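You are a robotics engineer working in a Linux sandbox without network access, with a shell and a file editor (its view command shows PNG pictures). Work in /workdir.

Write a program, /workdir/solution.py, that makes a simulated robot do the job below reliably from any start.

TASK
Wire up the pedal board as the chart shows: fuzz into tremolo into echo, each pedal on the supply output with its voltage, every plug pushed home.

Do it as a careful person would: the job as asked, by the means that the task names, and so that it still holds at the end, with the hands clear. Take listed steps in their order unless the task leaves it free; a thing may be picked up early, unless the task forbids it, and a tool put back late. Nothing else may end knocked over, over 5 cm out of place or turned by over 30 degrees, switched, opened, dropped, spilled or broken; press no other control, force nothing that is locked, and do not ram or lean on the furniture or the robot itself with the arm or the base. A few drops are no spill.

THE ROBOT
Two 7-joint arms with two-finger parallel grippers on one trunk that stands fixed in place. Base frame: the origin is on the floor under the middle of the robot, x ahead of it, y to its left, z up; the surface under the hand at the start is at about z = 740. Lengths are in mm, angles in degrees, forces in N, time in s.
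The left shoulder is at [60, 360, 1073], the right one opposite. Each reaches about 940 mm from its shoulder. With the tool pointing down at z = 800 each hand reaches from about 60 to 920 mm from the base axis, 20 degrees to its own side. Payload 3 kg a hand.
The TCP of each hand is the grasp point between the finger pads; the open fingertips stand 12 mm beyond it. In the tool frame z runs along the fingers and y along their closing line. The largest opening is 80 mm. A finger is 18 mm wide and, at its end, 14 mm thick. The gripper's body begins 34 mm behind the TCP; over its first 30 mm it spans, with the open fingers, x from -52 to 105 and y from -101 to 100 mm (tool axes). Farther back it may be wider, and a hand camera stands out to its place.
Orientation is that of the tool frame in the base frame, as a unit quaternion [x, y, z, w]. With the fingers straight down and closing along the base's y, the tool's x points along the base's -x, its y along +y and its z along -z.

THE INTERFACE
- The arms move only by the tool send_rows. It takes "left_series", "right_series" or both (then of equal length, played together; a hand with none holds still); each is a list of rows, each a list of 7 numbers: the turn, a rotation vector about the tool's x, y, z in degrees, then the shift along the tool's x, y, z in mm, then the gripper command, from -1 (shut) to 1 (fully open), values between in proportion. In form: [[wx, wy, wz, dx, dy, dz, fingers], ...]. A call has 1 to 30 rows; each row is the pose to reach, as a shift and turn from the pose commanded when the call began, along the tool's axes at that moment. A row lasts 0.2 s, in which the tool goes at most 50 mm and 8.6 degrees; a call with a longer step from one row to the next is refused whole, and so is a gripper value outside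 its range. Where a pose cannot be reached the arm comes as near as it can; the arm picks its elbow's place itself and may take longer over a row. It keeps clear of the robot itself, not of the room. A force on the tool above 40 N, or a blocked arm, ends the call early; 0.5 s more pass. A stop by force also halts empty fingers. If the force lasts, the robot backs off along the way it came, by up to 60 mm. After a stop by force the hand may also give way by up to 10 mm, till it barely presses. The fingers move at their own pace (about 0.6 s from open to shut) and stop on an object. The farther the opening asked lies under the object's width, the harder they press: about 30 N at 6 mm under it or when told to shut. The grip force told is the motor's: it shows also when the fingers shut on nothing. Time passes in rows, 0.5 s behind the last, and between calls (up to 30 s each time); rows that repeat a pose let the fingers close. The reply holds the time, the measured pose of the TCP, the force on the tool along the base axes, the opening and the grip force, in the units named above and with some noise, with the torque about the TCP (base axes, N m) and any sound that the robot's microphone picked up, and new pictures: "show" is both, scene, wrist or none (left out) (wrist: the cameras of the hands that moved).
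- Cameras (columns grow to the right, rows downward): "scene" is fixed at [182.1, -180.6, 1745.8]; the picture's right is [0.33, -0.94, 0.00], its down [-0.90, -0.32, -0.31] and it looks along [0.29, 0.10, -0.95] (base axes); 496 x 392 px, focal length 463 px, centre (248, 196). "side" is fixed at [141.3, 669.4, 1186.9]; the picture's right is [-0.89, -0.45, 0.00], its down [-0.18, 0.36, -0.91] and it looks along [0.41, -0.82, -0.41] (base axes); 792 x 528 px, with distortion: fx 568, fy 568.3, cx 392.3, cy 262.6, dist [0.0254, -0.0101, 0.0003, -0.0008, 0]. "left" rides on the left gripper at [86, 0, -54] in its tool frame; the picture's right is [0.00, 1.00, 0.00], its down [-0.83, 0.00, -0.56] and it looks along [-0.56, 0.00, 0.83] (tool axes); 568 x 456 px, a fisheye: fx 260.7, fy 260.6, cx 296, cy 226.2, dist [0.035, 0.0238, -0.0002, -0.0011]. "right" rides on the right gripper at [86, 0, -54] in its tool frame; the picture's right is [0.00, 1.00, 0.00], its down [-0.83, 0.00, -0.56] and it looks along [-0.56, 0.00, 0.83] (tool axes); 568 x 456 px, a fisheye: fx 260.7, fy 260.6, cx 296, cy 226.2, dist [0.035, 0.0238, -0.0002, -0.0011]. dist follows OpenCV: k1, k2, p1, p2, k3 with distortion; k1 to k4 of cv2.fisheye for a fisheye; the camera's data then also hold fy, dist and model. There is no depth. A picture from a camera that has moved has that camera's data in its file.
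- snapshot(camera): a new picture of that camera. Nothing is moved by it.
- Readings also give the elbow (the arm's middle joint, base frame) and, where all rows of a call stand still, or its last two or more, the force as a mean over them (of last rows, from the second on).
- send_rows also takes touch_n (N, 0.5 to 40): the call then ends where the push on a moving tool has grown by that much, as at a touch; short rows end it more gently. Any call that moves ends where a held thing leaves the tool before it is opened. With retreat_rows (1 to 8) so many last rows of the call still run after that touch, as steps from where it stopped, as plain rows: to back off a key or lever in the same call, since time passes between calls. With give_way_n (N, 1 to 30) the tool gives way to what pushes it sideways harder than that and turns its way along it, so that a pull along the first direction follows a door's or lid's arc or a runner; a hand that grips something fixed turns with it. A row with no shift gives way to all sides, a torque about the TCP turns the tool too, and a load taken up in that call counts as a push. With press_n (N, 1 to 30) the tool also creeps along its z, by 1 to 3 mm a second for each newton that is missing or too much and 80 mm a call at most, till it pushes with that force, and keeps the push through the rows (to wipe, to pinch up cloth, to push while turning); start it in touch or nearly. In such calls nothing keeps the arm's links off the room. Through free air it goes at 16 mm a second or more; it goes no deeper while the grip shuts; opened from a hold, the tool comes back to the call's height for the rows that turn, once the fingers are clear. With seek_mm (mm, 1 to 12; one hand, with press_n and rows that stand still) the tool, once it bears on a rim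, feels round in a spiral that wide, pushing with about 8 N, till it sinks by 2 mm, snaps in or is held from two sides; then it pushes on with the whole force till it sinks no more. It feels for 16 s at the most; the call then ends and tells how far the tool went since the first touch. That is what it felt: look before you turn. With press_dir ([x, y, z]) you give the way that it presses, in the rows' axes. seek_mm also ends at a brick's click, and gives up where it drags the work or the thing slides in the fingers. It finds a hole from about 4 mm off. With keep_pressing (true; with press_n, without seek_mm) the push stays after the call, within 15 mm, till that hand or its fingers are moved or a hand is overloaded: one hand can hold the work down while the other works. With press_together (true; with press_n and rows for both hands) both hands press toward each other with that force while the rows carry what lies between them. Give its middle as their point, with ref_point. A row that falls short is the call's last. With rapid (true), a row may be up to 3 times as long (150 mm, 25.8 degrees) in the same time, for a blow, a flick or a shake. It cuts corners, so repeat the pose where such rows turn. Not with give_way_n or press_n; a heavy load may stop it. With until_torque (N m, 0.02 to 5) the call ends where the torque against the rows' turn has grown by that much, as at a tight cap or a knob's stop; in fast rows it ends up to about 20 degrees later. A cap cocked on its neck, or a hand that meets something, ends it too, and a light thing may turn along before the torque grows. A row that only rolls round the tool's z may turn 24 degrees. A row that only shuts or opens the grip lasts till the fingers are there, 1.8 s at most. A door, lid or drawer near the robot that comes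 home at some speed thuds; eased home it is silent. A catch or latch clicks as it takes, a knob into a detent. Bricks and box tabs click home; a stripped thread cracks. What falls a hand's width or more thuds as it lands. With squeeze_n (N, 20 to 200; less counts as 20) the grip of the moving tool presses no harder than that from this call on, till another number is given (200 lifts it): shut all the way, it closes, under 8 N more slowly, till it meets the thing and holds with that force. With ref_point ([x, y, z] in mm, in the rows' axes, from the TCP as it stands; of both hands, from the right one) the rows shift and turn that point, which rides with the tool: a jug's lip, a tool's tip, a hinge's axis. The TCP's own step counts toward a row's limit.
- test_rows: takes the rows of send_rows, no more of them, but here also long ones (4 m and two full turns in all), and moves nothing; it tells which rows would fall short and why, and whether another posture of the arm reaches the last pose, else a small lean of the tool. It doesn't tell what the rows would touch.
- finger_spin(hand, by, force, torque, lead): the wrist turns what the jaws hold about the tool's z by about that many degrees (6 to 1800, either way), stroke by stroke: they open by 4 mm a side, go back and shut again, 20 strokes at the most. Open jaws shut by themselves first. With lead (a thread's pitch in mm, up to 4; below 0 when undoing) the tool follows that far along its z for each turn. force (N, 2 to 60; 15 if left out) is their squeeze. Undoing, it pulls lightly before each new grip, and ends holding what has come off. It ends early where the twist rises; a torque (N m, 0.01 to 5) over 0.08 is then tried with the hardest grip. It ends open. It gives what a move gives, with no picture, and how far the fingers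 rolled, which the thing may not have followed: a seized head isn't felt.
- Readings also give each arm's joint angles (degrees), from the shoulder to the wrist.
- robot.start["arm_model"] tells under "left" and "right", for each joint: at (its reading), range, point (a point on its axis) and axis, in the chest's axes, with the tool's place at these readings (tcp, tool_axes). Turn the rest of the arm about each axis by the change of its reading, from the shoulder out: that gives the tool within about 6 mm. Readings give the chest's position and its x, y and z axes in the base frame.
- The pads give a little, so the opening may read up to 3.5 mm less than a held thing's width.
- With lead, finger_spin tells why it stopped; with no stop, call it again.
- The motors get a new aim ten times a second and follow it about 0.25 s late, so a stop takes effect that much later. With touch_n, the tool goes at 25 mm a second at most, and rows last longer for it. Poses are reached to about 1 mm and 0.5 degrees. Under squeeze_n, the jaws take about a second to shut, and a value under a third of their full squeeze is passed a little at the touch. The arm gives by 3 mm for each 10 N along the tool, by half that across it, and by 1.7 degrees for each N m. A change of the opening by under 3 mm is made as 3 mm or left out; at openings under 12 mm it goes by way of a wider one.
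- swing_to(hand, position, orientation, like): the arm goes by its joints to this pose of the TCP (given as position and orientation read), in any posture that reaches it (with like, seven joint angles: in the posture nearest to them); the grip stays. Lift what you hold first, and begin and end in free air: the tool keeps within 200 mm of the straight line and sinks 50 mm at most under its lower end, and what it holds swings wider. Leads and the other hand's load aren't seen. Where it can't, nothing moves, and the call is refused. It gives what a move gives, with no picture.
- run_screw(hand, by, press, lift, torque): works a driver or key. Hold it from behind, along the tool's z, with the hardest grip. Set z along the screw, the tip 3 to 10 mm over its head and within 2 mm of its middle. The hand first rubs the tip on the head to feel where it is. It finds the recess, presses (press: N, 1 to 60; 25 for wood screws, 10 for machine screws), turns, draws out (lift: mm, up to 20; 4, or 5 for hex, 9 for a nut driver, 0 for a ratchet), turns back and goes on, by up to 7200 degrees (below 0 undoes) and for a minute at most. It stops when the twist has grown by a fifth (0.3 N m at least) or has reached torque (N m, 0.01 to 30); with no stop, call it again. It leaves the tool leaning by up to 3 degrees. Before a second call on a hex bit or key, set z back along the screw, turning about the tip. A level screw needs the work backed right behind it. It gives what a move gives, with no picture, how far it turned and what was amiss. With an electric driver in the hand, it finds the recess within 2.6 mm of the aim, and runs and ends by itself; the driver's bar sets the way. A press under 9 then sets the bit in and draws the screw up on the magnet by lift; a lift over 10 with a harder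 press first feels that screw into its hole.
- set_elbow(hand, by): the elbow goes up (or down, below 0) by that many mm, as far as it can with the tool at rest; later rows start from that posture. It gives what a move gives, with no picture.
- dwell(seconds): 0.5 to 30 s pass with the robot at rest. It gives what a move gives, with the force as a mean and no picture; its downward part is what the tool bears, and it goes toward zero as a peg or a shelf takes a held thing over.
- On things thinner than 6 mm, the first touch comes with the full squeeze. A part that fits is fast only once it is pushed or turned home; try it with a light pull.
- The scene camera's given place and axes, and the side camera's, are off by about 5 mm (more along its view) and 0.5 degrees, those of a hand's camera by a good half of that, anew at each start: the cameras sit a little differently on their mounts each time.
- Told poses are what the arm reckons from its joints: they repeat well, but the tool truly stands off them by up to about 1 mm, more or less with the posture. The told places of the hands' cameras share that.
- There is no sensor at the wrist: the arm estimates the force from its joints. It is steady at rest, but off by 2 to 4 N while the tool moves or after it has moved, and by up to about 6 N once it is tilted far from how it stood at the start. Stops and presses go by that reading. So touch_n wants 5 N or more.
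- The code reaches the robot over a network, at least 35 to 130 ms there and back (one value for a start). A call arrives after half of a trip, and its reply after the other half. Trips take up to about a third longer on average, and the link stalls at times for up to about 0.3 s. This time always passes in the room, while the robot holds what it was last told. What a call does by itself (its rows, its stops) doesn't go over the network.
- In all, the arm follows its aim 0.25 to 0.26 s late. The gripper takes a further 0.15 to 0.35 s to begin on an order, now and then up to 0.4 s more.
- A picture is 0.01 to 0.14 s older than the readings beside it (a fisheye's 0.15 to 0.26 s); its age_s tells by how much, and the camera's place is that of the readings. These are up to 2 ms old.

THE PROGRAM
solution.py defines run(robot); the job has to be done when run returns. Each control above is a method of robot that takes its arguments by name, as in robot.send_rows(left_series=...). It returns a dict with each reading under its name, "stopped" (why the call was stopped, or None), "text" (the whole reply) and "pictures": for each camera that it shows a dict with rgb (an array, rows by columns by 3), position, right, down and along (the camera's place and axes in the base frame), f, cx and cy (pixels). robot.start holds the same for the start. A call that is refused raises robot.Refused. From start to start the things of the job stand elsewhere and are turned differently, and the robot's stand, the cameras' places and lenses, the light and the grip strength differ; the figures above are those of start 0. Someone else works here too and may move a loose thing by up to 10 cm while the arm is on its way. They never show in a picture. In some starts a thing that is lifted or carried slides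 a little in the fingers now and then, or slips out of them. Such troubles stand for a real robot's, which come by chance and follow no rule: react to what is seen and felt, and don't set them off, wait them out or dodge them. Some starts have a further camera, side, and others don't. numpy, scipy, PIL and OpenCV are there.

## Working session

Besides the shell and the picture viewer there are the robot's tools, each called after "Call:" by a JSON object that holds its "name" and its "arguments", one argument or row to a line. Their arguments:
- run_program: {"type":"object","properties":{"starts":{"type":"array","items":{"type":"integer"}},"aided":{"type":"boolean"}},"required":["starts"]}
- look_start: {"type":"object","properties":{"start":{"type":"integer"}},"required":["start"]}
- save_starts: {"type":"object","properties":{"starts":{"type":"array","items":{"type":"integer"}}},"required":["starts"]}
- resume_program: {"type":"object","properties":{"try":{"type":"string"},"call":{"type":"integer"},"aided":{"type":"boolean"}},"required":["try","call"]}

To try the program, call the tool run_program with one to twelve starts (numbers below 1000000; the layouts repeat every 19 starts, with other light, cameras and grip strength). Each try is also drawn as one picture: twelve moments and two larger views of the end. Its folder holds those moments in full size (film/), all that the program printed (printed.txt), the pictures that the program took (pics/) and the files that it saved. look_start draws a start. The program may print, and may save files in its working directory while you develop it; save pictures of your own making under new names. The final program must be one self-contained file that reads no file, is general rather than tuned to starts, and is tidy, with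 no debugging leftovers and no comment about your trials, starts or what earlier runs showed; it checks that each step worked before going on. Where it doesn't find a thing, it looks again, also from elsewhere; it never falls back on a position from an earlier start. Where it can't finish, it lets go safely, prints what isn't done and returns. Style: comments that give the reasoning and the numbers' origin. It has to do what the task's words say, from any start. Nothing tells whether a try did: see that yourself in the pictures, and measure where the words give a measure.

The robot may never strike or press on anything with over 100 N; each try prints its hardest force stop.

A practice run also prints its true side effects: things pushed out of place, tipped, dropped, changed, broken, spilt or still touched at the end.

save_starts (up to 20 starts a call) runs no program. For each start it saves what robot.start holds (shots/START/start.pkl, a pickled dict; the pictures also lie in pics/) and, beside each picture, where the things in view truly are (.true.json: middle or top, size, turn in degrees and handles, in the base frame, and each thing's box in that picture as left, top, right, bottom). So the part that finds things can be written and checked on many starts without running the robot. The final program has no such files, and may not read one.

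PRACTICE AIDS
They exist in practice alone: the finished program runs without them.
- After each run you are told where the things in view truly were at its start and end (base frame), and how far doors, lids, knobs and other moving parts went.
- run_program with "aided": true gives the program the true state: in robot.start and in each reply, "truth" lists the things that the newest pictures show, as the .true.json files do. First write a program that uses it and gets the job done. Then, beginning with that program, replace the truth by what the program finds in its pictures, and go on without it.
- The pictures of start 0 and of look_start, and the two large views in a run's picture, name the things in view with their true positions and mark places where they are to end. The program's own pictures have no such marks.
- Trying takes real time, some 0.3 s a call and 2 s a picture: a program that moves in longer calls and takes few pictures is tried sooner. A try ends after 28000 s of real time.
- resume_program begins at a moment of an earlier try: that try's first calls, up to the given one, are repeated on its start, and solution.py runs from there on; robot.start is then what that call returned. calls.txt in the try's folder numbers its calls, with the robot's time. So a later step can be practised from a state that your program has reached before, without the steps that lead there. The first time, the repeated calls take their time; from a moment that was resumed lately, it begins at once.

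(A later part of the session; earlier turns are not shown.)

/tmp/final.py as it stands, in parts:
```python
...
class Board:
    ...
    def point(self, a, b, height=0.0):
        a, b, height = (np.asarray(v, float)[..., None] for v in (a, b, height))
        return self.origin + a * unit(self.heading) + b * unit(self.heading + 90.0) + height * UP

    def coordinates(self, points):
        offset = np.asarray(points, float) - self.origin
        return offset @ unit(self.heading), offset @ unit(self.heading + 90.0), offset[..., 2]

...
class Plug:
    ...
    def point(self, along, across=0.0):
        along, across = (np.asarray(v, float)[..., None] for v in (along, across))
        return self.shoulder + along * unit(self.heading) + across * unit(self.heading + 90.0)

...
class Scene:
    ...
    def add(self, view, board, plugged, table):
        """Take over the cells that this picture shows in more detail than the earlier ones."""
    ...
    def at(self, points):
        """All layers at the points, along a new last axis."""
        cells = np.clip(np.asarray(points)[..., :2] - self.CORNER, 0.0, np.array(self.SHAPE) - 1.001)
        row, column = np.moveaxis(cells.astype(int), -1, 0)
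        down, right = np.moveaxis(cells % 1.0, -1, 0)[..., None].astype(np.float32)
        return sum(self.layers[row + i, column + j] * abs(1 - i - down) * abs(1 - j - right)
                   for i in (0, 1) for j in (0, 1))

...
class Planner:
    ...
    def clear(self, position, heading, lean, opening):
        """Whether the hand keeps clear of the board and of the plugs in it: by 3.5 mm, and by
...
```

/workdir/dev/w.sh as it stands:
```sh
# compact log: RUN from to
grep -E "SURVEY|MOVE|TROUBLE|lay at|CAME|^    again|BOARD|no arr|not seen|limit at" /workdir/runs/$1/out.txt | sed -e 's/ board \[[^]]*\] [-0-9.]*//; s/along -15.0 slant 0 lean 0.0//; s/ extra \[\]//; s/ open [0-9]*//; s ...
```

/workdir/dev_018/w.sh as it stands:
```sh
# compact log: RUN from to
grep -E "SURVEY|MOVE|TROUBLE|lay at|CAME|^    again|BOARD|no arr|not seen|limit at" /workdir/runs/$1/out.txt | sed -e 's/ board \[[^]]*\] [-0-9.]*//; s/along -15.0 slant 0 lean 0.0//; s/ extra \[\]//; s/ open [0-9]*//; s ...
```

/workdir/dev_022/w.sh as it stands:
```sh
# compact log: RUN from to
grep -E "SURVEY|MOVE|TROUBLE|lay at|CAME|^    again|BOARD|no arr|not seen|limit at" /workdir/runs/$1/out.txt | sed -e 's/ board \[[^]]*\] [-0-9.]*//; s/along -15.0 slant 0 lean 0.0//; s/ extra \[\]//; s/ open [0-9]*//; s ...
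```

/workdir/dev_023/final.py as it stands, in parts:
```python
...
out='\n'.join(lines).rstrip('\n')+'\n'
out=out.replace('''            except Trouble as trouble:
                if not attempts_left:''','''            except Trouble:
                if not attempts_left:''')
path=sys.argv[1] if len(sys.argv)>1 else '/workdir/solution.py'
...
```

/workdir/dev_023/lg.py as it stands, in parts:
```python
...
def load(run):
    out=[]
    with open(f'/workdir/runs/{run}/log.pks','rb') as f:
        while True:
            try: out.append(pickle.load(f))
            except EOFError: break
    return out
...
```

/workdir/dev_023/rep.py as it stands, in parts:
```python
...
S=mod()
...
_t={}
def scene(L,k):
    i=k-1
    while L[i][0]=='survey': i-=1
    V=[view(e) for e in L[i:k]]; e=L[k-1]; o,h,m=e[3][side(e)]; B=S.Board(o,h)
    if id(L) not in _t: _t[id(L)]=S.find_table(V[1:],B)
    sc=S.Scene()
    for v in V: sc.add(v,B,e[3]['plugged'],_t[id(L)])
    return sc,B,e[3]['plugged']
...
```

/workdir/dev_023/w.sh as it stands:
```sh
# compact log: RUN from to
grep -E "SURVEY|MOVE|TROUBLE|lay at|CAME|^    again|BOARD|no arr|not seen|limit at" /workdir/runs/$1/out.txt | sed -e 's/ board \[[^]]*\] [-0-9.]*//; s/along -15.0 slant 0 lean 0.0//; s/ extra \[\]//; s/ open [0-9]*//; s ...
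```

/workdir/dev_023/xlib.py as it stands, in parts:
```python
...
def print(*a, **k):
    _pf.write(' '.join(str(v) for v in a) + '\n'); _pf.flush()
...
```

Call:
{"name": "run_program", "arguments": {
  "starts": [120,139,158,177,125,119,115,123,124,127,128,129]
}}

```text
start 120: the program ran to its end; ended at 1929 s after 631 calls; force stops 0; side effects: none; picture: runs/029_start120/film.png
truly, at the start (base frame, mm): red patch lead middle [402.0, 67.0, 746.0]; red patch plug middle [451.0, 196.0, 746.0], turned 148.0 degrees; red patch plug middle [485.0, 176.0, 746.0], turned 148.0 degrees; red patch lead middle [437.0, 21.0, 747.0]; red patch plug middle [337.0, 116.0, 746.0], turned -145.0 degrees; red patch plug middle [368.0, 141.0, 746.0], turned -146.0 degrees; black power lead middle [509.0, -373.0, 743.0]; black power plug middle [411.0, -471.0, 745.0], turned -54.0 degrees; black power plug middle [388.0, -439.0, 745.0], turned -54.0 degrees; black power lead middle [569.0, -332.0, 744.0]; black power plug middle [449.0, -378.0, 745.0], turned -76.0 degrees; black power plug middle [441.0, -339.0, 745.0], turned -79.0 degrees; black power lead middle [506.0, -134.0, 742.0]; black power plug middle [464.0, -3.0, 745.0], turned -168.0 degrees; black power plug middle [503.0, 5.0, 745.0], turned -168.0 degrees; pedal board middle [615.0, -5.0, 780.0], turned -92.0 degrees
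truly, at the end (base frame, mm): red patch lead middle [466.0, -22.0, 766.0]; red patch plug middle [547.0, -126.0, 780.0], turned -96.0 degrees; red patch plug middle [552.0, -78.0, 780.0], turned -96.0 degrees; red patch lead middle [447.0, -51.0, 765.0]; red patch plug middle [541.0, -188.0, 780.0], turned 84.0 degrees; red patch plug middle [570.0, 93.0, 780.0], turned 84.0 degrees; black power lead middle [493.0, 70.0, 764.0]; black power plug middle [568.0, 172.0, 780.0], turned 83.0 degrees; black power plug middle [557.0, 63.0, 780.0], turned -96.0 degrees; black power lead middle [522.0, 77.0, 769.0]; black power plug middle [572.0, 204.0, 780.0], turned -96.0 degrees; black power plug middle [545.0, -46.0, 780.0], turned 80.0 degrees; black power lead middle [510.0, -25.0, 752.0]; black power plug middle [534.0, -156.0, 780.0], turned -95.0 degrees; black power plug middle [565.0, 141.0, 780.0], turned 83.0 degrees
All five leads are plugged in and home.

start 139: the program ran to its end; ended at 1683 s after 557 calls; force stops 0; side effects: none; picture: runs/029_start139/film.png
truly, at the start (base frame, mm): red patch lead middle [402.0, 67.0, 746.0]; red patch plug middle [451.0, 196.0, 746.0], turned 148.0 degrees; red patch plug middle [485.0, 176.0, 746.0], turned 148.0 degrees; red patch lead middle [437.0, 21.0, 747.0]; red patch plug middle [337.0, 116.0, 746.0], turned -145.0 degrees; red patch plug middle [368.0, 141.0, 746.0], turned -146.0 degrees; black power lead middle [509.0, -373.0, 743.0]; black power plug middle [411.0, -471.0, 745.0], turned -54.0 degrees; black power plug middle [388.0, -439.0, 745.0], turned -54.0 degrees; black power lead middle [569.0, -332.0, 744.0]; black power plug middle [449.0, -378.0, 745.0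], turned -76.0 degrees; black power plug middle [441.0, -339.0, 745.0], turned -79.0 degrees; black power lead middle [506.0, -134.0, 742.0]; black power plug middle [464.0, -3.0, 745.0], turned -168.0 degrees; black power plug middle [503.0, 5.0, 745.0], turned -168.0 degrees; wiring chart middle [846.0, 48.0, 873.0], turned -95.0 degrees
truly, at the end (base frame, mm): red patch lead middle [461.0, -77.0, 768.0]; red patch plug middle [546.0, -131.0, 780.0], turned -93.0 degrees; red patch plug middle [549.0, -83.0, 780.0], turned -93.0 degrees; red patch lead middle [476.0, -52.0, 764.0]; red patch plug middle [544.0, -192.0, 780.0], turned 86.0 degrees; red patch plug middle [556.0, 89.0, 780.0], turned 88.0 degrees; black power lead middle [486.0, 116.0, 763.0]; black power plug middle [551.0, 201.0, 780.0], turned 87.0 degrees; black power plug middle [550.0, 168.0, 780.0], turned -93.0 degrees; black power lead middle [452.0, 39.0, 760.0]; black power plug middle [545.0, 58.0, 780.0], turned 87.0 degrees; black power plug middle [540.0, -51.0, 780.0], turned 90.0 degrees; black power lead middle [497.0, -26.0, 773.0]; black power plug middle [548.0, 136.0, 780.0], turned -90.0 degrees; black power plug middle [535.0, -161.0, 780.0], turned 88.0 degrees
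Not done: the plug in tremolo IN may not be home; the plug in fuzz OUT may not be home

start 158: the program ran to its end; ended at 4923 s after 1566 calls; force stops 0; side effects: none; picture: runs/029_start158/film.png
truly, at the start (base frame, mm): red patch lead middle [402.0, 67.0, 746.0]; red patch plug middle [451.0, 196.0, 746.0], turned 148.0 degrees; red patch plug middle [485.0, 176.0, 746.0], turned 148.0 degrees; red patch lead middle [437.0, 21.0, 747.0]; red patch plug middle [337.0, 116.0, 746.0], turned -145.0 degrees; red patch plug middle [368.0, 141.0, 746.0], turned -146.0 degrees; black power lead middle [509.0, -373.0, 743.0]; black power plug middle [411.0, -471.0, 745.0], turned -54.0 degrees; black power plug middle [388.0, -439.0, 745.0], turned -54.0 degrees; black power lead middle [569.0, -332.0, 744.0]; black power plug middle [449.0, -378.0, 745.0], turned -76.0 degrees; black power plug middle [441.0, -339.0, 745.0], turned -79.0 degrees; black power lead middle [506.0, -134.0, 742.0]; black power plug middle [464.0, -3.0, 745.0], turned -168.0 degrees; black power plug middle [503.0, 5.0, 745.0], turned -168.0 degrees; pedal board middle [615.0, -5.0, 780.0], turned -92.0 degrees
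truly, at the end (base frame, mm): red patch lead middle [555.0, 17.0, 771.0]; red patch plug middle [587.0, -70.0, 780.0], turned -102.0 degrees; red patch plug middle [596.0, -23.0, 780.0], turned -101.0 degrees; red patch lead middle [537.0, 21.0, 774.0]; red patch plug middle [575.0, -131.0, 780.0], turned 78.0 degrees; red patch plug middle [626.0, 146.0, 780.0], turned -101.0 degrees; black power lead middle [409.0, -110.0, 749.0]; black power plug middle [518.0, -31.0, 758.0], turned 140.0 degrees; black power plug middle [393.0, -328.0, 745.0], turned -3.0 degrees; black power lead middle [556.0, 38.0, 772.0]; black power plug middle [613.0, 220.0, 745.0], turned -49.0 degrees; black power plug middle [438.0, -122.0, 745.0], turned 67.0 degrees; black power lead middle [550.0, 31.0, 759.0]; black power plug middle [563.0, -73.0, 745.0], turned 138.0 degrees; black power plug middle [613.0, 117.0, 779.0], turned -98.0 degrees
Giving up: the right hand did not arrive: stopped in row 7 (right hand): the force on the tool changed by as much as was asked; the commanded pose now lies on the row's line, as far along as the tool got.
Not done: tremolo 18 V to supply 18 V; fuzz 9 V to supply 9 V; echo 12 V to supply 12 V; the plug in echo IN may not be home; the plug in tremolo IN may not be home; the plug in fuzz OUT may not be home

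start 177: the program ran to its end; ended at 1911 s after 595 calls; force stops 0; side effects: none; picture: runs/029_start177/film.png
truly, at the start (base frame, mm): red patch lead middle [402.0, 67.0, 746.0]; red patch plug middle [451.0, 196.0, 746.0], turned 148.0 degrees; red patch plug middle [485.0, 176.0, 746.0], turned 148.0 degrees; red patch lead middle [437.0, 21.0, 747.0]; red patch plug middle [337.0, 116.0, 746.0], turned -145.0 degrees; red patch plug middle [368.0, 141.0, 746.0], turned -146.0 degrees; black power lead middle [509.0, -373.0, 743.0]; black power plug middle [411.0, -471.0, 745.0], turned -54.0 degrees; black power plug middle [388.0, -439.0, 745.0], turned -54.0 degrees; black power lead middle [569.0, -332.0, 744.0]; black power plug middle [449.0, -378.0, 745.0], turned -76.0 degrees; black power plug middle [441.0, -339.0, 745.0], turned -79.0 degrees; black power lead middle [506.0, -134.0, 742.0]; black power plug middle [464.0, -3.0, 745.0], turned -168.0 degrees; black power plug middle [503.0, 5.0, 745.0], turned -168.0 degrees; pedal board middle [615.0, -5.0, 780.0], turned -92.0 degrees
truly, at the end (base frame, mm): red patch lead middle [452.0, -131.0, 768.0]; red patch plug middle [543.0, -131.0, 780.0], turned -93.0 degrees; red patch plug middle [545.0, -83.0, 780.0], turned -93.0 degrees; red patch lead middle [475.0, -58.0, 771.0]; red patch plug middle [552.0, 89.0, 780.0], turned 88.0 degrees; red patch plug middle [540.0, -193.0, 780.0], turned 87.0 degrees; black power lead middle [447.0, 82.0, 765.0]; black power plug middle [546.0, 168.0, 780.0], turned 87.0 degrees; black power plug middle [541.0, 58.0, 780.0], turned -93.0 degrees; black power lead middle [459.0, -36.0, 768.0]; black power plug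 middle [544.0, 136.0, 780.0], turned -89.0 degrees; black power plug middle [531.0, -162.0, 780.0], turned 91.0 degrees; black power lead middle [466.0, 92.0, 761.0]; black power plug middle [536.0, -51.0, 780.0], turned 88.0 degrees; black power plug middle [547.0, 200.0, 780.0], turned 88.0 degrees
All five leads are plugged in and home.

start 125: the program ran to its end; ended at 965 s after 335 calls; force stops 0; side effects: none; picture: runs/029_start125/film.png
truly, at the start (base frame, mm): red patch lead middle [359.0, -213.0, 744.0]; red patch plug middle [354.0, -75.0, 746.0], turned 172.0 degrees; red patch plug middle [395.0, -80.0, 747.0], turned 169.0 degrees; red patch lead middle [289.0, -81.0, 733.0]; red patch plug middle [313.0, 50.0, 746.0], turned -14.0 degrees; red patch plug middle [351.0, 41.0, 746.0], turned -14.0 degrees; black power lead middle [557.0, -468.0, 742.0]; black power plug middle [444.0, -547.0, 745.0], turned -63.0 degrees; black power plug middle [426.0, -511.0, 745.0], turned -63.0 degrees; black power lead middle [576.0, -427.0, 743.0]; black power plug middle [447.0, -439.0, 745.0], turned -95.0 degrees; black power plug middle [451.0, -399.0, 745.0], turned -95.0 degrees; black power lead middle [533.0, -120.0, 742.0]; black power plug middle [467.0, 1.0, 745.0], turned -160.0 degrees; black power plug middle [505.0, 15.0, 745.0], turned -160.0 degrees; pedal board middle [636.0, -70.0, 780.0], turned -88.0 degrees
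truly, at the end (base frame, mm): red patch lead middle [437.0, -188.0, 763.0]; red patch plug middle [571.0, -153.0, 780.0], turned 93.0 degrees; red patch plug middle [573.0, -201.0, 780.0], turned 91.0 degrees; red patch lead middle [457.0, -123.0, 766.0]; red patch plug middle [566.0, 19.0, 780.0], turned 92.0 degrees; red patch plug middle [575.0, -262.0, 780.0], turned -87.0 degrees; black power lead middle [453.0, -4.0, 761.0]; black power plug middle [553.0, 98.0, 780.0], turned 90.0 degrees; black power plug middle [557.0, -12.0, 780.0], turned 93.0 degrees; black power lead middle [473.0, 3.0, 759.0]; black power plug middle [552.0, 130.0, 780.0], turned -87.0 degrees; black power plug middle [560.0, -122.0, 780.0], turned 91.0 degrees; black power lead middle [522.0, -87.0, 764.0]; black power plug middle [554.0, 66.0, 780.0], turned -85.0 degrees; black power plug middle [564.0, -232.0, 780.0], turned 92.0 degrees
All five leads are plugged in and home.

start 119: the program ran to its end; ended at 1002 s after 319 calls; force stops 0; side effects: none; picture: runs/029_start119/film.png
truly, at the start (base frame, mm): red patch lead middle [470.0, -44.0, 745.0]; red patch plug middle [449.0, 93.0, 746.0], turned -180.0 degrees; red patch plug middle [491.0, 93.0, 747.0], turned 177.0 degrees; red patch lead middle [441.0, 55.0, 744.0]; red patch plug middle [404.0, 189.0, 746.0], turned -174.0 degrees; red patch plug middle [446.0, 193.0, 746.0], turned -174.0 degrees; black power lead middle [636.0, -412.0, 743.0]; black power plug middle [513.0, -475.0, 745.0], turned -73.0 degrees; black power plug middle [501.0, -437.0, 745.0], turned -73.0 degrees; black power lead middle [631.0, -342.0, 742.0]; black power plug middle [515.0, -398.0, 745.0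], turned -75.0 degrees; black power plug middle [505.0, -360.0, 745.0], turned -75.0 degrees; black power lead middle [614.0, 64.0, 742.0]; black power plug middle [534.0, 176.0, 745.0], turned -153.0 degrees; black power plug middle [570.0, 195.0, 745.0], turned -153.0 degrees; pedal board middle [670.0, -38.0, 780.0], turned -89.0 degrees
truly, at the end (base frame, mm): red patch lead middle [471.0, -158.0, 758.0]; red patch plug middle [604.0, -120.0, 780.0], turned 90.0 degrees; red patch plug middle [605.0, -168.0, 780.0], turned 90.0 degrees; red patch lead middle [492.0, -96.0, 762.0]; red patch plug middle [601.0, 52.0, 780.0], turned 90.0 degrees; red patch plug middle [606.0, -230.0, 780.0], turned 91.0 degrees; black power lead middle [467.0, 74.0, 761.0]; black power plug middle [589.0, 130.0, 780.0], turned 93.0 degrees; black power plug middle [591.0, 21.0, 780.0], turned 91.0 degrees; black power lead middle [510.0, 40.0, 761.0]; black power plug middle [589.0, 163.0, 780.0], turned 93.0 degrees; black power plug middle [593.0, -89.0, 780.0], turned 90.0 degrees; black power lead middle [511.0, -40.0, 767.0]; black power plug middle [590.0, 99.0, 780.0], turned 91.0 degrees; black power plug middle [595.0, -199.0, 780.0], turned 92.0 degrees
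All five leads are plugged in and home.

start 115: the program ran to its end; ended at 1405 s after 451 calls; force stops 0; side effects: none; picture: runs/029_start115/film.png
truly, at the start (base frame, mm): red patch lead middle [524.0, -144.0, 744.0]; red patch plug middle [500.0, -7.0, 746.0], turned -180.0 degrees; red patch plug middle [541.0, -7.0, 747.0], turned 176.0 degrees; red patch lead middle [428.0, -108.0, 744.0]; red patch plug middle [426.0, 30.0, 746.0], turned 171.0 degrees; red patch plug middle [468.0, 24.0, 747.0], turned 167.0 degrees; black power lead middle [632.0, -567.0, 743.0]; black power plug middle [496.0, -594.0, 745.0], turned -91.0 degrees; black power plug middle [497.0, -554.0, 745.0], turned -87.0 degrees; black power lead middle [568.0, -550.0, 743.0]; black power plug middle [448.0, -501.0, 745.0], turned -123.0 degrees; black power plug middle [470.0, -468.0, 745.0], turned -123.0 degrees; black power lead middle [647.0, -176.0, 742.0]; black power plug middle [577.0, -56.0, 745.0], turned -158.0 degrees; black power plug middle [614.0, -41.0, 745.0], turned -158.0 degrees; pedal board middle [733.0, -139.0, 780.0], turned -96.0 degrees
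truly, at the end (base frame, mm): red patch lead middle [528.0, -216.0, 769.0]; red patch plug middle [667.0, -208.0, 780.0], turned -99.0 degrees; red patch plug middle [659.0, -256.0, 780.0], turned 81.0 degrees; red patch lead middle [559.0, -160.0, 761.0]; red patch plug middle [694.0, -39.0, 780.0], turned 81.0 degrees; red patch plug middle [650.0, -317.0, 780.0], turned 80.0 degrees; black power lead middle [607.0, -30.0, 765.0]; black power plug middle [696.0, 41.0, 780.0], turned 80.0 degrees; black power plug middle [679.0, -67.0, 780.0], turned -98.0 degrees; black power lead middle [608.0, -48.0, 768.0]; black power plug middle [701.0, 73.0, 780.0], turned 78.0 degrees; black power plug middle [661.0, -176.0, 780.0], turned 79.0 degrees; black power lead middle [633.0, -142.0, 770.0]; black power plug middle [691.0, 9.0, 780.0], turned 78.0 degrees; black power plug middle [644.0, -285.0, 780.0], turned 81.0 degrees
All five leads are plugged in and home.

start 123: the program ran to its end; ended at 1045 s after 351 calls; force stops 0; side effects: none; picture: runs/029_start123/film.png
truly, at the start (base frame, mm): red patch lead middle [523.0, -135.0, 747.0]; red patch plug middle [520.0, 1.0, 747.0], turned 168.0 degrees; red patch plug middle [560.0, 0.0, 746.0], turned 170.0 degrees; red patch lead middle [513.0, -18.0, 743.0]; red patch plug middle [467.0, 113.0, 746.0], turned -169.0 degrees; red patch plug middle [506.0, 121.0, 746.0], turned -169.0 degrees; black power lead middle [664.0, -536.0, 742.0]; black power plug middle [530.0, -572.0, 745.0], turned -87.0 degrees; black power plug middle [528.0, -532.0, 745.0], turned -87.0 degrees; black power lead middle [630.0, -431.0, 743.0]; black power plug middle [512.0, -484.0, 745.0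], turned -76.0 degrees; black power plug middle [502.0, -445.0, 745.0], turned -77.0 degrees; black power lead middle [541.0, -228.0, 743.0]; black power plug middle [521.0, -90.0, 746.0], turned -169.0 degrees; black power plug middle [560.0, -92.0, 745.0], turned 178.0 degrees; pedal board middle [708.0, -160.0, 780.0], turned -86.0 degrees
truly, at the end (base frame, mm): red patch lead middle [513.0, -286.0, 761.0]; red patch plug middle [645.0, -245.0, 780.0], turned 93.0 degrees; red patch plug middle [647.0, -293.0, 780.0], turned 93.0 degrees; red patch lead middle [530.0, -221.0, 765.0]; red patch plug middle [635.0, -73.0, 780.0], turned 73.0 degrees; red patch plug middle [652.0, -355.0, 780.0], turned 92.0 degrees; black power lead middle [530.0, -103.0, 770.0]; black power plug middle [620.0, 5.0, 780.0], turned 94.0 degrees; black power plug middle [626.0, -105.0, 780.0], turned 93.0 degrees; black power lead middle [546.0, -94.0, 753.0]; black power plug middle [618.0, 37.0, 780.0], turned -86.0 degrees; black power plug middle [633.0, -215.0, 780.0], turned 92.0 degrees; black power lead middle [546.0, -183.0, 760.0]; black power plug middle [622.0, -27.0, 780.0], turned 92.0 degrees; black power plug middle [640.0, -324.0, 780.0], turned 96.0 degrees
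All five leads are plugged in and home.

start 124: the program ran to its end; ended at 1297 s after 426 calls; force stops 0; side effects: none; picture: runs/029_start124/film.png
truly, at the start (base frame, mm): red patch lead middle [549.0, 112.0, 745.0]; red patch plug middle [536.0, 250.0, 746.0], turned 177.0 degrees; red patch plug middle [576.0, 247.0, 746.0], turned 179.0 degrees; red patch lead middle [483.0, -94.0, 744.0]; red patch plug middle [475.0, 45.0, 746.0], turned 173.0 degrees; red patch plug middle [515.0, 40.0, 749.0], turned 167.0 degrees; black power lead middle [586.0, -451.0, 742.0]; black power plug middle [447.0, -447.0, 745.0], turned -104.0 degrees; black power plug middle [456.0, -408.0, 745.0], turned -104.0 degrees; black power lead middle [709.0, -376.0, 742.0]; black power plug middle [586.0, -338.0, 745.0], turned -118.0 degrees; black power plug middle [604.0, -303.0, 745.0], turned -118.0 degrees; black power lead middle [597.0, 58.0, 743.0]; black power plug middle [504.0, 169.0, 746.0], turned -140.0 degrees; black power plug middle [551.0, 183.0, 745.0], turned -149.0 degrees
truly, at the end (base frame, mm): red patch lead middle [627.0, -75.0, 782.0]; red patch plug middle [651.0, 62.0, 780.0], turned -81.0 degrees; red patch plug middle [697.0, -217.0, 780.0], turned 100.0 degrees; red patch lead middle [559.0, -166.0, 759.0]; red patch plug middle [686.0, -156.0, 780.0], turned 99.0 degrees; red patch plug middle [679.0, -108.0, 780.0], turned 100.0 degrees; black power lead middle [525.0, 37.0, 762.0]; black power plug middle [629.0, 138.0, 780.0], turned -106.0 degrees; black power plug middle [646.0, 29.0, 780.0], turned 101.0 degrees; black power lead middle [578.0, 2.0, 767.0]; black power plug middle [623.0, 169.0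, 780.0], turned 85.0 degrees; black power plug middle [663.0, -78.0, 779.0], turned 66.0 degrees; black power lead middle [587.0, -58.0, 766.0]; black power plug middle [634.0, 106.0, 780.0], turned -80.0 degrees; black power plug middle [682.0, -188.0, 780.0], turned 99.0 degrees
Not done: the plug in fuzz 9 V may not be home

start 127: the program ran to its end; ended at 950 s after 305 calls; force stops 0; side effects: none; picture: runs/029_start127/film.png
truly, at the start (base frame, mm): red patch lead middle [486.0, -4.0, 744.0]; red patch plug middle [425.0, 119.0, 746.0], turned -163.0 degrees; red patch plug middle [462.0, 134.0, 746.0], turned -157.0 degrees; red patch lead middle [353.0, -97.0, 744.0]; red patch plug middle [333.0, 41.0, 746.0], turned 178.0 degrees; red patch plug middle [375.0, 40.0, 747.0], turned 175.0 degrees; black power lead middle [611.0, -524.0, 743.0]; black power plug middle [477.0, -504.0, 745.0], turned -101.0 degrees; black power plug middle [485.0, -465.0, 745.0], turned -101.0 degrees; black power lead middle [499.0, -454.0, 742.0]; black power plug middle [370.0, -462.0, 745.0], turned -97.0 degrees; black power plug middle [375.0, -423.0, 745.0], turned -97.0 degrees; black power lead middle [453.0, -120.0, 744.0]; black power plug middle [443.0, 20.0, 751.0], turned -17.0 degrees; black power plug middle [433.0, -3.0, 746.0], turned 24.0 degrees; pedal board middle [613.0, -107.0, 780.0], turned -94.0 degrees
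truly, at the end (base frame, mm): red patch lead middle [469.0, -147.0, 755.0]; red patch plug middle [540.0, -184.0, 780.0], turned -93.0 degrees; red patch plug middle [537.0, -231.0, 780.0], turned 86.0 degrees; red patch lead middle [428.0, -145.0, 764.0]; red patch plug middle [552.0, -12.0, 780.0], turned 86.0 degrees; red patch plug middle [533.0, -293.0, 780.0], turned 86.0 degrees; black power lead middle [459.0, -31.0, 762.0]; black power plug middle [549.0, 99.0, 780.0], turned 92.0 degrees; black power plug middle [532.0, -152.0, 780.0], turned 85.0 degrees; black power lead middle [431.0, 18.0, 762.0]; black power plug middle [540.0, -42.0, 780.0], turned 89.0 degrees; black power plug middle [547.0, 68.0, 780.0], turned 89.0 degrees; black power lead middle [464.0, -136.0, 759.0]; black power plug middle [525.0, -262.0, 780.0], turned 87.0 degrees; black power plug middle [544.0, 35.0, 780.0], turned 86.0 degrees
All five leads are plugged in and home.

start 128: the program ran to its end; ended at 1299 s after 420 calls; force stops 0; side effects: none; picture: runs/029_start128/film.png
truly, at the start (base frame, mm): red patch lead middle [570.0, 122.0, 745.0]; red patch plug middle [546.0, 258.0, 746.0], turned -176.0 degrees; red patch plug middle [585.0, 259.0, 746.0], turned -180.0 degrees; red patch lead middle [381.0, 45.0, 744.0]; red patch plug middle [403.0, 182.0, 746.0], turned 162.0 degrees; red patch plug middle [441.0, 169.0, 747.0], turned 159.0 degrees; black power lead middle [650.0, -318.0, 743.0]; black power plug middle [541.0, -402.0, 748.0], turned -89.0 degrees; black power plug middle [524.0, -370.0, 746.0], turned -44.0 degrees; black power lead middle [503.0, -372.0, 743.0]; black power plug middle [375.0, -352.0, 745.0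], turned -107.0 degrees; black power plug middle [387.0, -314.0, 745.0], turned -108.0 degrees; black power lead middle [615.0, 42.0, 744.0]; black power plug middle [515.0, 139.0, 745.0], turned -137.0 degrees; black power plug middle [569.0, 175.0, 745.0], turned -160.0 degrees; pedal board middle [714.0, 57.0, 780.0], turned -88.0 degrees
truly, at the end (base frame, mm): red patch lead middle [554.0, -44.0, 762.0]; red patch plug middle [649.0, -26.0, 780.0], turned -90.0 degrees; red patch plug middle [650.0, -74.0, 780.0], turned 90.0 degrees; red patch lead middle [533.0, 1.0, 762.0]; red patch plug middle [644.0, 146.0, 780.0], turned 92.0 degrees; red patch plug middle [652.0, -135.0, 780.0], turned 91.0 degrees; black power lead middle [527.0, 121.0, 761.0]; black power plug middle [630.0, 257.0, 780.0], turned 91.0 degrees; black power plug middle [637.0, 5.0, 780.0], turned 93.0 degrees; black power lead middle [531.0, 149.0, 770.0]; black power plug middle [631.0, 225.0, 780.0], turned 93.0 degrees; black power plug middle [634.0, 115.0, 780.0], turned 89.0 degrees; black power lead middle [598.0, 0.0, 768.0]; black power plug middle [632.0, 193.0, 780.0], turned 93.0 degrees; black power plug middle [641.0, -105.0, 780.0], turned 94.0 degrees
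All five leads are plugged in and home.

start 129: the program ran to its end; ended at 1345 s after 424 calls; force stops 0; side effects: none; picture: runs/029_start129/film.png
truly, at the start (base frame, mm): red patch lead middle [510.0, 5.0, 745.0]; red patch plug middle [481.0, 138.0, 746.0], turned -177.0 degrees; red patch plug middle [505.0, 143.0, 746.0], turned -174.0 degrees; red patch lead middle [525.0, 109.0, 744.0]; red patch plug middle [474.0, 239.0, 746.0], turned -168.0 degrees; red patch plug middle [514.0, 247.0, 746.0], turned -168.0 degrees; black power lead middle [629.0, -377.0, 742.0]; black power plug middle [496.0, -414.0, 745.0], turned -85.0 degrees; black power plug middle [492.0, -374.0, 745.0], turned -85.0 degrees; black power lead middle [586.0, -291.0, 742.0]; black power plug middle [464.0, -333.0, 745.0], turned -82.0 degrees; black power plug middle [458.0, -293.0, 745.0], turned -82.0 degrees; black power lead middle [599.0, 32.0, 742.0]; black power plug middle [564.0, 168.0, 745.0], turned -178.0 degrees; black power plug middle [604.0, 169.0, 745.0], turned -178.0 degrees; pedal board middle [716.0, 4.0, 780.0], turned -93.0 degrees
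truly, at the end (base frame, mm): red patch lead middle [559.0, -41.0, 762.0]; red patch plug middle [653.0, 98.0, 780.0], turned -93.0 degrees; red patch plug middle [641.0, -184.0, 780.0], turned 88.0 degrees; red patch lead middle [569.0, -44.0, 762.0]; red patch plug middle [646.0, -74.0, 780.0], turned -93.0 degrees; red patch plug middle [643.0, -122.0, 780.0], turned 86.0 degrees; black power lead middle [524.0, 96.0, 762.0]; black power plug middle [646.0, 177.0, 780.0], turned -93.0 degrees; black power plug middle [641.0, 67.0, 780.0], turned 89.0 degrees; black power lead middle [567.0, 89.0, 758.0]; black power plug middle [648.0, 209.0, 780.0], turned 87.0 degrees; black power plug middle [637.0, -43.0, 780.0], turned 86.0 degrees; black power lead middle [592.0, -14.0, 765.0]; black power plug middle [632.0, -153.0, 780.0], turned 86.0 degrees; black power plug middle [645.0, 145.0, 780.0], turned -91.0 degrees
All five leads are plugged in and home.
```

```bash
cd /workdir/dev; grep -E "SURVEY|MOVE|UNSURE|TROUBLE|lay at|CAME|HAUL" /workdir/runs/029_start139/out.txt | sed -e 's/ board \[[^]]*\] [-0-9.]*//; s/along -15.0 slant 0 lean 0.0//; s/ extra \[\]//; s/ open [0-9]*//; s/SURVEY [0-9]* pic/S/; s/  MOVE [0-9]*/ M/' | tail -26 | cut -c1-150; grep -E "identify power" /workdir/runs/029_start139/out.txt | tail -8; grep -E "INSPECT" /workdir/runs/029_start139/out.txt | grep -E "tremolo IN|fuzz OUT" | tr -d '\n' | sed 's/ *INSPECT//g'; echo; grep -E "INSPECT fuzz 9|again|call.*(snap|pop)" /workdir/runs/029_start124/out.txt | tail -22 | cut -c1-90; grep -c UNSURE /workdir/runs/029*/out.txt | cut -d_ -f2 | tr '\n' ' '
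```

```text
    lay at (-192,7,150)
S 101 a (-177,22,129) (-193,11,141) | o (-132,-487,-141) (-158,-456,-141) | o (-110,-348,-167) (-100,-387,-166) extra ['(-3,-311,-157)']
 M right lay aside patch (-176,20,128) -> tremolo OUT cost 6.3 along 29.0 slant 0 lean 0.0 
    lay at (-167,72,120)
S 106 a (-168,76,119) (-171,37,110) | o (-132,-487,-141) (-158,-456,-141) | o (-110,-349,-167) (-100,-387,-167)
 M right lay aside patch (-169,74,119) -> tremolo OUT cost 4.8 along 15.0 slant 0 lean 0.0 
    lay at (-147,92,120)
S 111 a (-146,97,113) (-156,48,105) | o (-133,-487,-141) (-156,-455,-141) | o (-110,-348,-167) (-100,-387,-166) extra ['(23,-295,34)']
 M right plug in patch (-155,44,105) -> tremolo OUT cost 4.3  
  TROUBLE the fingers came down on something
S 121 a (-146,98,110) (-164,45,110) | o (-133,-488,-141) (-157,-456,-142) | o (-110,-349,-167) (-101,-387,-167)
 M left plug in patch (-146,94,111) -> tremolo OUT cost 0.5 along -15.0 slant 15 lean 0.0 
S 127 a (-150,-231,-130) | o (-132,-487,-141) (-157,-456,-142) | o (-109,-348,-166) (-100,-387,-166) extra ['(-101,-170,-81)']
 M right plug in patch (-148,-229,-129) -> echo IN cost 0.4 along -15.0 slant 0 lean 10.0 
S 133 o (-134,-487,-141) (-160,-456,-142) | o (-111,-348,-167) (-102,-387,-167) extra ['(-77,-44,76)', '(22,-295,34)']
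 M right plug in power (-110,-349,-166) -> fuzz 9 V cost 0.0  
  identify power 3 of 3 cost 69 traces 3 UNSURE
S 139 o (-139,-452,-100) (-154,-403,-126) | o (-108,-430,-90) extra ['(-75,-43,76)']
 M right lay aside power (-107,-430,-87) -> supply 9 V cost 4.3 along 4.75 slant 0 lean 0.0 
    lay at (-152,-272,-60)
S 149 o (-138,-447,-95) (-164,-414,-103) | o (-153,-275,-59)
 M left plug in power (-154,-273,-59) -> supply 9 V cost 1.4  
S 155 o (-162,-231,-97) (-180,-159,-103)
 M left plug in power (-180,-157,-105) -> echo 12 V cost 0.5  
S 161 o (-158,-220,-99) extra ['(-69,-45,92)', '(-129,32,-96)']
 M left plug in power (-158,-218,-99) -> supply 12 V cost 0.0  
  identify power 5 of 4 cost 6 traces 0 
  identify power 4 of 4 cost 2 traces 0 
  identify power 4 of 4 cost 5 traces 0 
  identify power 5 of 4 cost 3 traces 0 
  identify power 3 of 3 cost 69 traces 3 UNSURE
  identify power 3 of 3 cost 13 traces 3 
  identify power 2 of 2 cost 80 traces 2 
  identify power 2 of 1 cost 17 traces 0 
 tremolo IN 11.0 0.76 tremolo IN 11.2 0.77 fuzz OUT 3.5 0.85 fuzz OUT 3.2 0.88 tremolo IN 10.8 0.76 tremolo IN 11.2 0.76 tremolo IN 11.0 0.75 tremolo IN 11.5 0.74 tremolo IN 10.8 0.76 tremolo IN 11.2 0.76 tremolo IN 11.0 0.77 tremolo IN 11.2 0.75 fuzz OUT 5.2 0.79 fuzz OUT 5.5 0.82 fuzz OUT 5.5 0.80 fuzz OUT 5.5 0.82 fuzz OUT 5.2 0.80 fuzz OUT 5.2 0.83 fuzz OUT 5.2 0.80 fuzz OUT 5.5 0.82 
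      call 79 send_rows t 244.7  | stopped in row 3 (right hand): it sank and bears again,
      call 82 send_rows t 254.9 snap | 
      call 133 send_rows t 418.4  | stopped in row 3 (right hand): it sank and bears again
      call 134 send_rows t 421.8 snap | 
      call 161 send_rows t 502.6  | stopped in row 3 (right hand): it sank and bears again
      call 162 send_rows t 506.0 snap | 
      call 189 send_rows t 592.5  | stopped in row 3 (right hand): it sank and bears again
      call 190 send_rows t 595.9 snap | 
      call 219 send_rows t 695.5 snap | stopped in row 3 (right hand): it sank and bears a
      call 246 send_rows t 792.2  | stopped in row 3 (right hand): it sank and bears again
      call 249 send_rows t 802.4 snap | 
      call 275 send_rows t 879.3  | stopped in row 3 (right hand): it sank and bears again
    again echo IN 11.5  [ 0.8  1.7 -0.4]
      call 295 send_rows t 933.9 snap | 
      call 322 send_rows t 1030.3 snap | stopped in row 3 (right hand): it sank and bears 
      call 348 send_rows t 1125.5 snap | stopped in row 3 (right hand): it sank and bears 
    INSPECT fuzz 9 V 1.2 0.84 
    INSPECT fuzz 9 V 2.5 0.86 
    again fuzz OUT 11.5  [-0.2 -2.   1. ]
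    INSPECT fuzz 9 V 1.5 0.87 
    INSPECT fuzz 9 V -3.5 0.82 
    INSPECT fuzz 9 V 0.8 0.88 
start115/out.txt:1 start119/out.txt:0 start120/out.txt:3 start123/out.txt:0 start124/out.txt:0 start125/out.txt:0 start127/out.txt:0 start128/out.txt:0 start129/out.txt:0 start139/out.txt:1 start158/out.txt:8 start177/out.txt:0 
```

```bash
cd /workdir/dev; python3 rep.py 029_start139 139,149,155; tail -22 /workdir/runs/029_start124/out.txt | cut -c1-150
```

```text
139 ['(-108,-430,-90)1.04', '(-139,-452,-100)0.99', '(-154,-403,-126)0.97']
[[26.  7.  8.]
 [ 7. 19.  6.]
 [11.  7. 10.]]
149 ['(-152,-275,-59)1.03', '(-137,-447,-95)1.02', '(-163,-413,-102)1.02']
[[182.  73.  90.]
 [110.  11.  10.]
 [123.   7.  10.]]
155 ['(-179,-154,-104)0.94', '(-163,-227,-98)0.92']
[[15. 12.]
 [11. 64.]]
    INSPECT supply 9 V 0.0 0.95 
  board: few rings 1 of 2
  board: few rings 1 of 2
  board: few rings 1 of 2
  BOARD LOST
  found [686.  -20.9 740. ] 10.5 [670.  -22.9 740. ] 9.2 1
    INSPECT fuzz OUT 10.8 0.72 
    INSPECT fuzz OUT 9.0 0.72 
    again fuzz OUT 11.5  [-0.2 -2.   1. ]
      push 13.0 -10.0 F [-14.8   2.7   4.1] 0 pitch 0.0 
    INSPECT fuzz OUT None 
    INSPECT fuzz OUT None 
  board: few rings 1 of 2
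  board: few rings 1 of 2
    INSPECT fuzz 9 V 1.5 0.87 
    INSPECT fuzz 9 V -3.5 0.82 
      call 415 send_rows t 1277.1  | stopped in row 6 (right hand): the force on the tool changed by as much as was asked; the commanded pose now lies
  TROUBLE the fingers came down on something
    INSPECT fuzz 9 V 0.8 0.88 
      call 422 send_rows t 1288.5  | stopped in row 6 (right hand): the force on the tool changed by as much as was asked; the commanded pose now lies
  TROUBLE the fingers came down on something
END plugged 10 doubts {'fuzz 9 V': 0} clock 1297 pics 137
```

View /workdir/view/a.png

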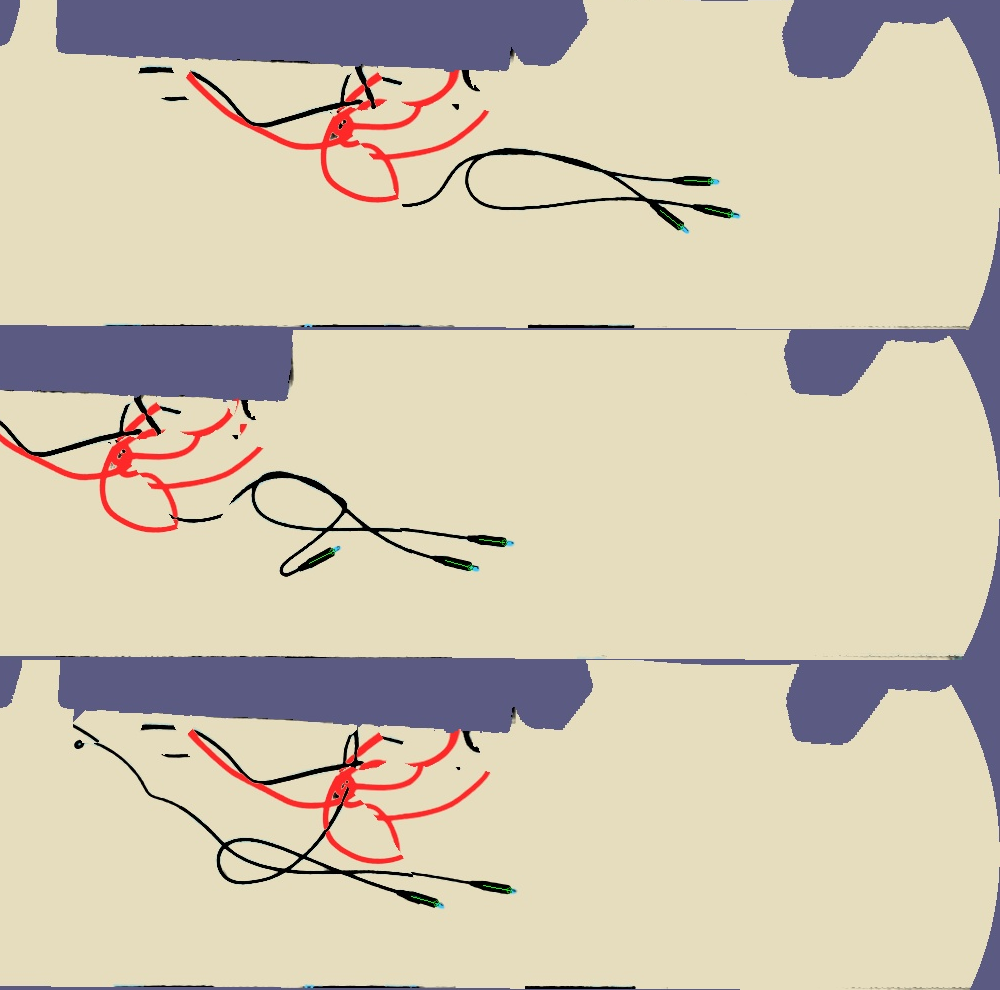

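```bash
cd /workdir/dev; cat > _t.py <<'E'
from rep import *
import glob,os
done=set()
for d in sorted(glob.glob('/workdir/runs/02[239]_*')):
    run=os.path.basename(d); st=int(run.split('start')[1])
    if st%19 in done: continue
    done.add(st%19)
    k=int(re.search(r'SURVEY \d+ pic (\d+)',open(d+'/out.txt').read())[1])
    L=load(run); sc,B,pl=scene(L,k); T=list(rep_t.values())[-1] if 0 else None
    import rep; T=rep._t[id(L)]; rep._t.clear()
    b0=T.coordinates(B.origin)[1]; s=np.arange(300,1100,5.)
    pts=T.point(120.0,b0-s); v=sc.at(pts); bare=v[:,S.BARE]>0.5; hid=v[:,S.HIDDEN]>0.5
    print(st%19,'board',B.origin[:2].round(),'front',round(T.coordinates(B.origin)[0]),'bare to',s[bare].max(),'seen to',s[~hid].max(),'y',pts[bare][-1][:2].round())
E
python3 _t.py; sh w.sh 029_start158 1 64 125
```

```text
0 board [547.  -6.] front 266 bare to 930.0 seen to 930.0 y [ 400. -936.]
1 board [ 669. -127.] front 289 bare to 1095.0 seen to 1095.0 y [  504. -1222.]
2 board [675. -95.] front 294 bare to 895.0 seen to 895.0 y [ 502. -990.]
4 board [568. -37.] front 286 bare to 915.0 seen to 915.0 y [ 404. -952.]
6 board [551.   3.] front 269 bare to 935.0 seen to 935.0 y [ 400. -931.]
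7 board [613. -50.] front 282 bare to 935.0 seen to 935.0 y [ 453. -986.]
9 board [ 644. -160.] front 261 bare to 1095.0 seen to 1095.0 y [  502. -1255.]
10 board [668. -22.] front 288 bare to 890.0 seen to 890.0 y [ 500. -912.]
13 board [549. -99.] front 268 bare to 1095.0 seen to 1095.0 y [  399. -1194.]
14 board [650.  60.] front 318 bare to 920.0 seen to 920.0 y [ 450. -859.]
15 board [654.  11.] front 272 bare to 935.0 seen to 935.0 y [ 501. -924.]
17 board [636. -50.] front 304 bare to 930.0 seen to 930.0 y [ 455. -980.]
5 board [607. -32.] front 277 bare to 935.0 seen to 935.0 y [ 452. -968.]
8 board [547. -73.] front 266 bare to 1095.0 seen to 1095.0 y [  402. -1168.]
11 board [571. -67.] front 290 bare to 925.0 seen to 925.0 y [ 397. -991.]
12 board [512. -77.] front 281 bare to 915.0 seen to 915.0 y [ 353. -992.]
16 board [572.  97.] front 291 bare to 925.0 seen to 925.0 y [ 403. -828.]
18 board [505.  88.] front 273 bare to 930.0 seen to 930.0 y [ 353. -842.]
3 board [632.  33.] front 301 bare to 930.0 seen to 930.0 y [ 450. -897.]
S 27 a (-222,109,127) (-191,135,127) | o (-90,4,103) -? | o (-109,-349,-166) (-100,-387,-166) | o (-132,-487,-141) (-156,-455
 M left lay aside patch (-71,172,60) -> tremolo IN cost 4.0 along -15.0 slant -30 lean 0.0 
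    lay at (-107,247,30)
S 37 a (-223,111,128) (-192,135,129) | o (-90,4,103) -? | o (-110,-348,-167) (-100,-387,-166) | o (-132,-487,-141) (-157,-455
 M left plug in patch (-115,198,63) -> tremolo IN cost 0.2  
S 48 a (-242,-70,166) (-231,-54,151) | o (-81,-56,135) (-44,9,118) | o (-132,-487,-141) (-157,-456,-141) | o (-110,-348,-166)
 M left plug in patch (-145,158,81) -> fuzz OUT cost 0.5  
S 59 a (-240,-69,165) (-226,-55,151) | o (-78,-56,132) (-43,8,120) | o (-133,-488,-141) (-157,-456,-142) | o (-110,-348,-166)
 M left lay aside power (-42,6,120) -> tremolo 18 V cost 5.5 along -15.0 slant -135 lean 20.0 
    lay at (-152,7,150)
S 69 a (-240,-69,165) (-226,-55,151) | o (-79,-56,131)0.69 (-153,11,150) | o (-132,-488,-141) (-157,-456,-142) | o (-110,-349
 M left lay aside power (-75,-59,130) -> tremolo 18 V cost 4.8 along -15.0 slant -165 lean 20.0 
  TROUBLE the fingers came down on something
S 79 a (-240,-70,162) (-226,-55,151) | o (-77,-56,131) (-154,12,153) | o (-132,-486,-141) (-157,-455,-142) | o (-110,-348,-16
 M left sweep power (-76,-57,130) -> tremolo 18 V cost 11.9 along 14.75 slant -125 lean 10.0 [-53.9  -3.3   0. ]
S 89 a (-204,-79,154)0.57 (-144,-90,2)0.45 | o (-92,-67,137)0.69 (-163,18,139) | o (-132,-487,-141) (-157,-455,-141) | o (-10
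 M left lay aside power (-88,-71,140) -> echo 12 V cost 7.5 along -22.0 slant -180 lean 20.0 
    lay at (-152,-152,150)
    no arrival left [40.1 46.4  3.7] -5 [ 32.5  27.4  14.2 124.6 -44.9  12.6  49.3] [ 56.4  28.1  -2.4 122.8 -31.4  12.2  52.
  TROUBLE the left hand did not arrive: stopped in row 3 (left hand): the force on the tool changed by as much as was asked; 
S 99 a (-235,-60,165) (-220,-44,148) | o (-40,-54,117) (-157,0,143) | o (-131,-487,-141) (-155,-455,-142) | o (-108,-347,-166
 M left sweep power (-39,-56,118) -> fuzz 9 V cost 9.8 along 14.75 slant -125 lean 20.0 [-89.9  13.8   0. ]
S 104 a (-235,-58,165) (-221,-43,150) | o (-64,-61,137) (-165,1,143) | o (-132,-487,-141) (-157,-456,-141) | o (-110,-348,-16
 M right lay aside power (-63,-61,137) -> fuzz 9 V cost 8.5 along -15.0 slant -150 lean 10.0 
  TROUBLE the fingers came down on something
S 114 a (-234,-59,163) (-220,-44,150) | o (-65,-60,137) (-165,2,142) | o (-131,-487,-141) (-156,-455,-141) | o (-109,-348,-16
 M left lay aside power (-63,-62,137) -> fuzz 9 V cost 11.2 along -15.0 slant -135 lean 10.0 
    lay at (-154,-160,-180)
  TROUBLE the left hand is held back
S 124 a (-33,108,62) (-58,135,68) | o (-37,68,-109)0.55 (-163,-2,159) | o (-132,-487,-141) (-156,-455,-141) | o (-109,-348,-1
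 M left plug in power (-160,-3,160) -> tremolo 18 V cost 0.0  
  TROUBLE the fingers came down on something
  BOARD LOST
S 141 a (-11,0,81) (-44,10,94) | o (3,-46,-86)?0.55 (-91,-153,-142) | o (133,-595,-118)? (99,-575,-118) | o (100,-458,-142) (
 M left lay aside power (-90,-152,-143) -> echo 12 V cost 3.3 along -9.0 slant -180 lean 0.0 
    lay at (-127,-172,-120)
S 151 a (-12,-15,93) (-46,9,101) | o (3,-46,-86)?0.55 (-130,-172,-123) | o (133,-594,-118)? (98,-574,-117) | o (99,-457,-142)
 M left plug in power (-128,-172,-121) -> echo 12 V cost 0.0  
S 162 a (-12,6,82) (-46,23,101) | o (-3,-44,-87)?0.55 | o (115,-595,-118)0.65 (82,-574,-118) | o (85,-458,-144) (108,-490,-14
  TROUBLE no loose plug is in sight and within reach
S 171 a (-12,6,81) (-44,24,108)0.68 | o (-2,-44,-87)?0.55 | o (116,-595,-116)0.65 (83,-574,-117) | o (85,-458,-143) (109,-490
  TROUBLE no loose plug is in sight and within reach
    again echo 12 V 8.6  [-0.3 -0.6  0. ]
  CAME OUT echo 12 V
    no arrival right [ -0.4 157.9  -0.6] 9 [  5.4  -3.7 -23.2 163.7  -3.9  19.9  66.4] [-37.2   5.8  -0.  150.7  -0.   23.5  
  TROUBLE the right hand did not arrive: stopped in row 8 (right hand): the force on the tool changed by as much as was asked
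S 182 a (-126,-242,161) (-75,-66,117) | o (-10,-39,-89)?0.55 (-44,60,-1)? | o (90,-594,-119) (56,-572,-120) | o (63,-457,-146
 M right plug in power (66,-457,-146) -> echo 12 V cost 0.8  
S 193 a (-188,-216,-175) (-84,-59,122) | o (-19,-356,-59) (-53,61,-3)? | o (13,-420,-53) (14,-473,-70) | o (32,-454,-35)0.68
 M left lay aside power (32,-453,-36) -> supply 12 V cost 5.8 along 8.5 slant 0 lean 0.0 
    lay at (-112,-272,-60)
S 203 a (-188,-215,-177) (-84,-59,122) | o (-19,-355,-58) (-53,61,-3)? | o (13,-420,-54) (13,-468,-64) | o (-114,-269,-43)
 M left lay aside power (-114,-269,-43) -> supply 12 V cost 3.4 along -9.0 slant 0 lean 0.0 
    lay at (-152,-152,-60)
S 213 a (-199,-199,-168) (-84,-57,124) | o (-19,-355,-55) (-53,62,-3)? | o (13,-421,-53) (13,-467,-63) | o (-158,-154,-73)
 M left lay aside power (-157,-153,-71) -> supply 12 V cost 3.0  
    lay at (-192,-52,-60)
S 223 a (-229,-76,168) (-89,16,111) | o (-19,-353,-52) (-53,62,-3)? | o (13,-420,-53) (13,-467,-62) | o (-193,-55,-84)
 M left plug in power (-193,-51,-85) -> supply 12 V cost 2.4  
  TROUBLE the fingers came down on something
S 233 a (-230,-76,166) (-92,23,111) | o (-19,-352,-52) (-53,62,-3)? | o (13,-420,-53) (13,-467,-62) | o (-232,-32,141)0.57
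  TROUBLE the power plug is no longer where it lay
    again echo 12 V 8.6  [-0.2 -1.7  0. ]
  CAME OUT echo 12 V
```

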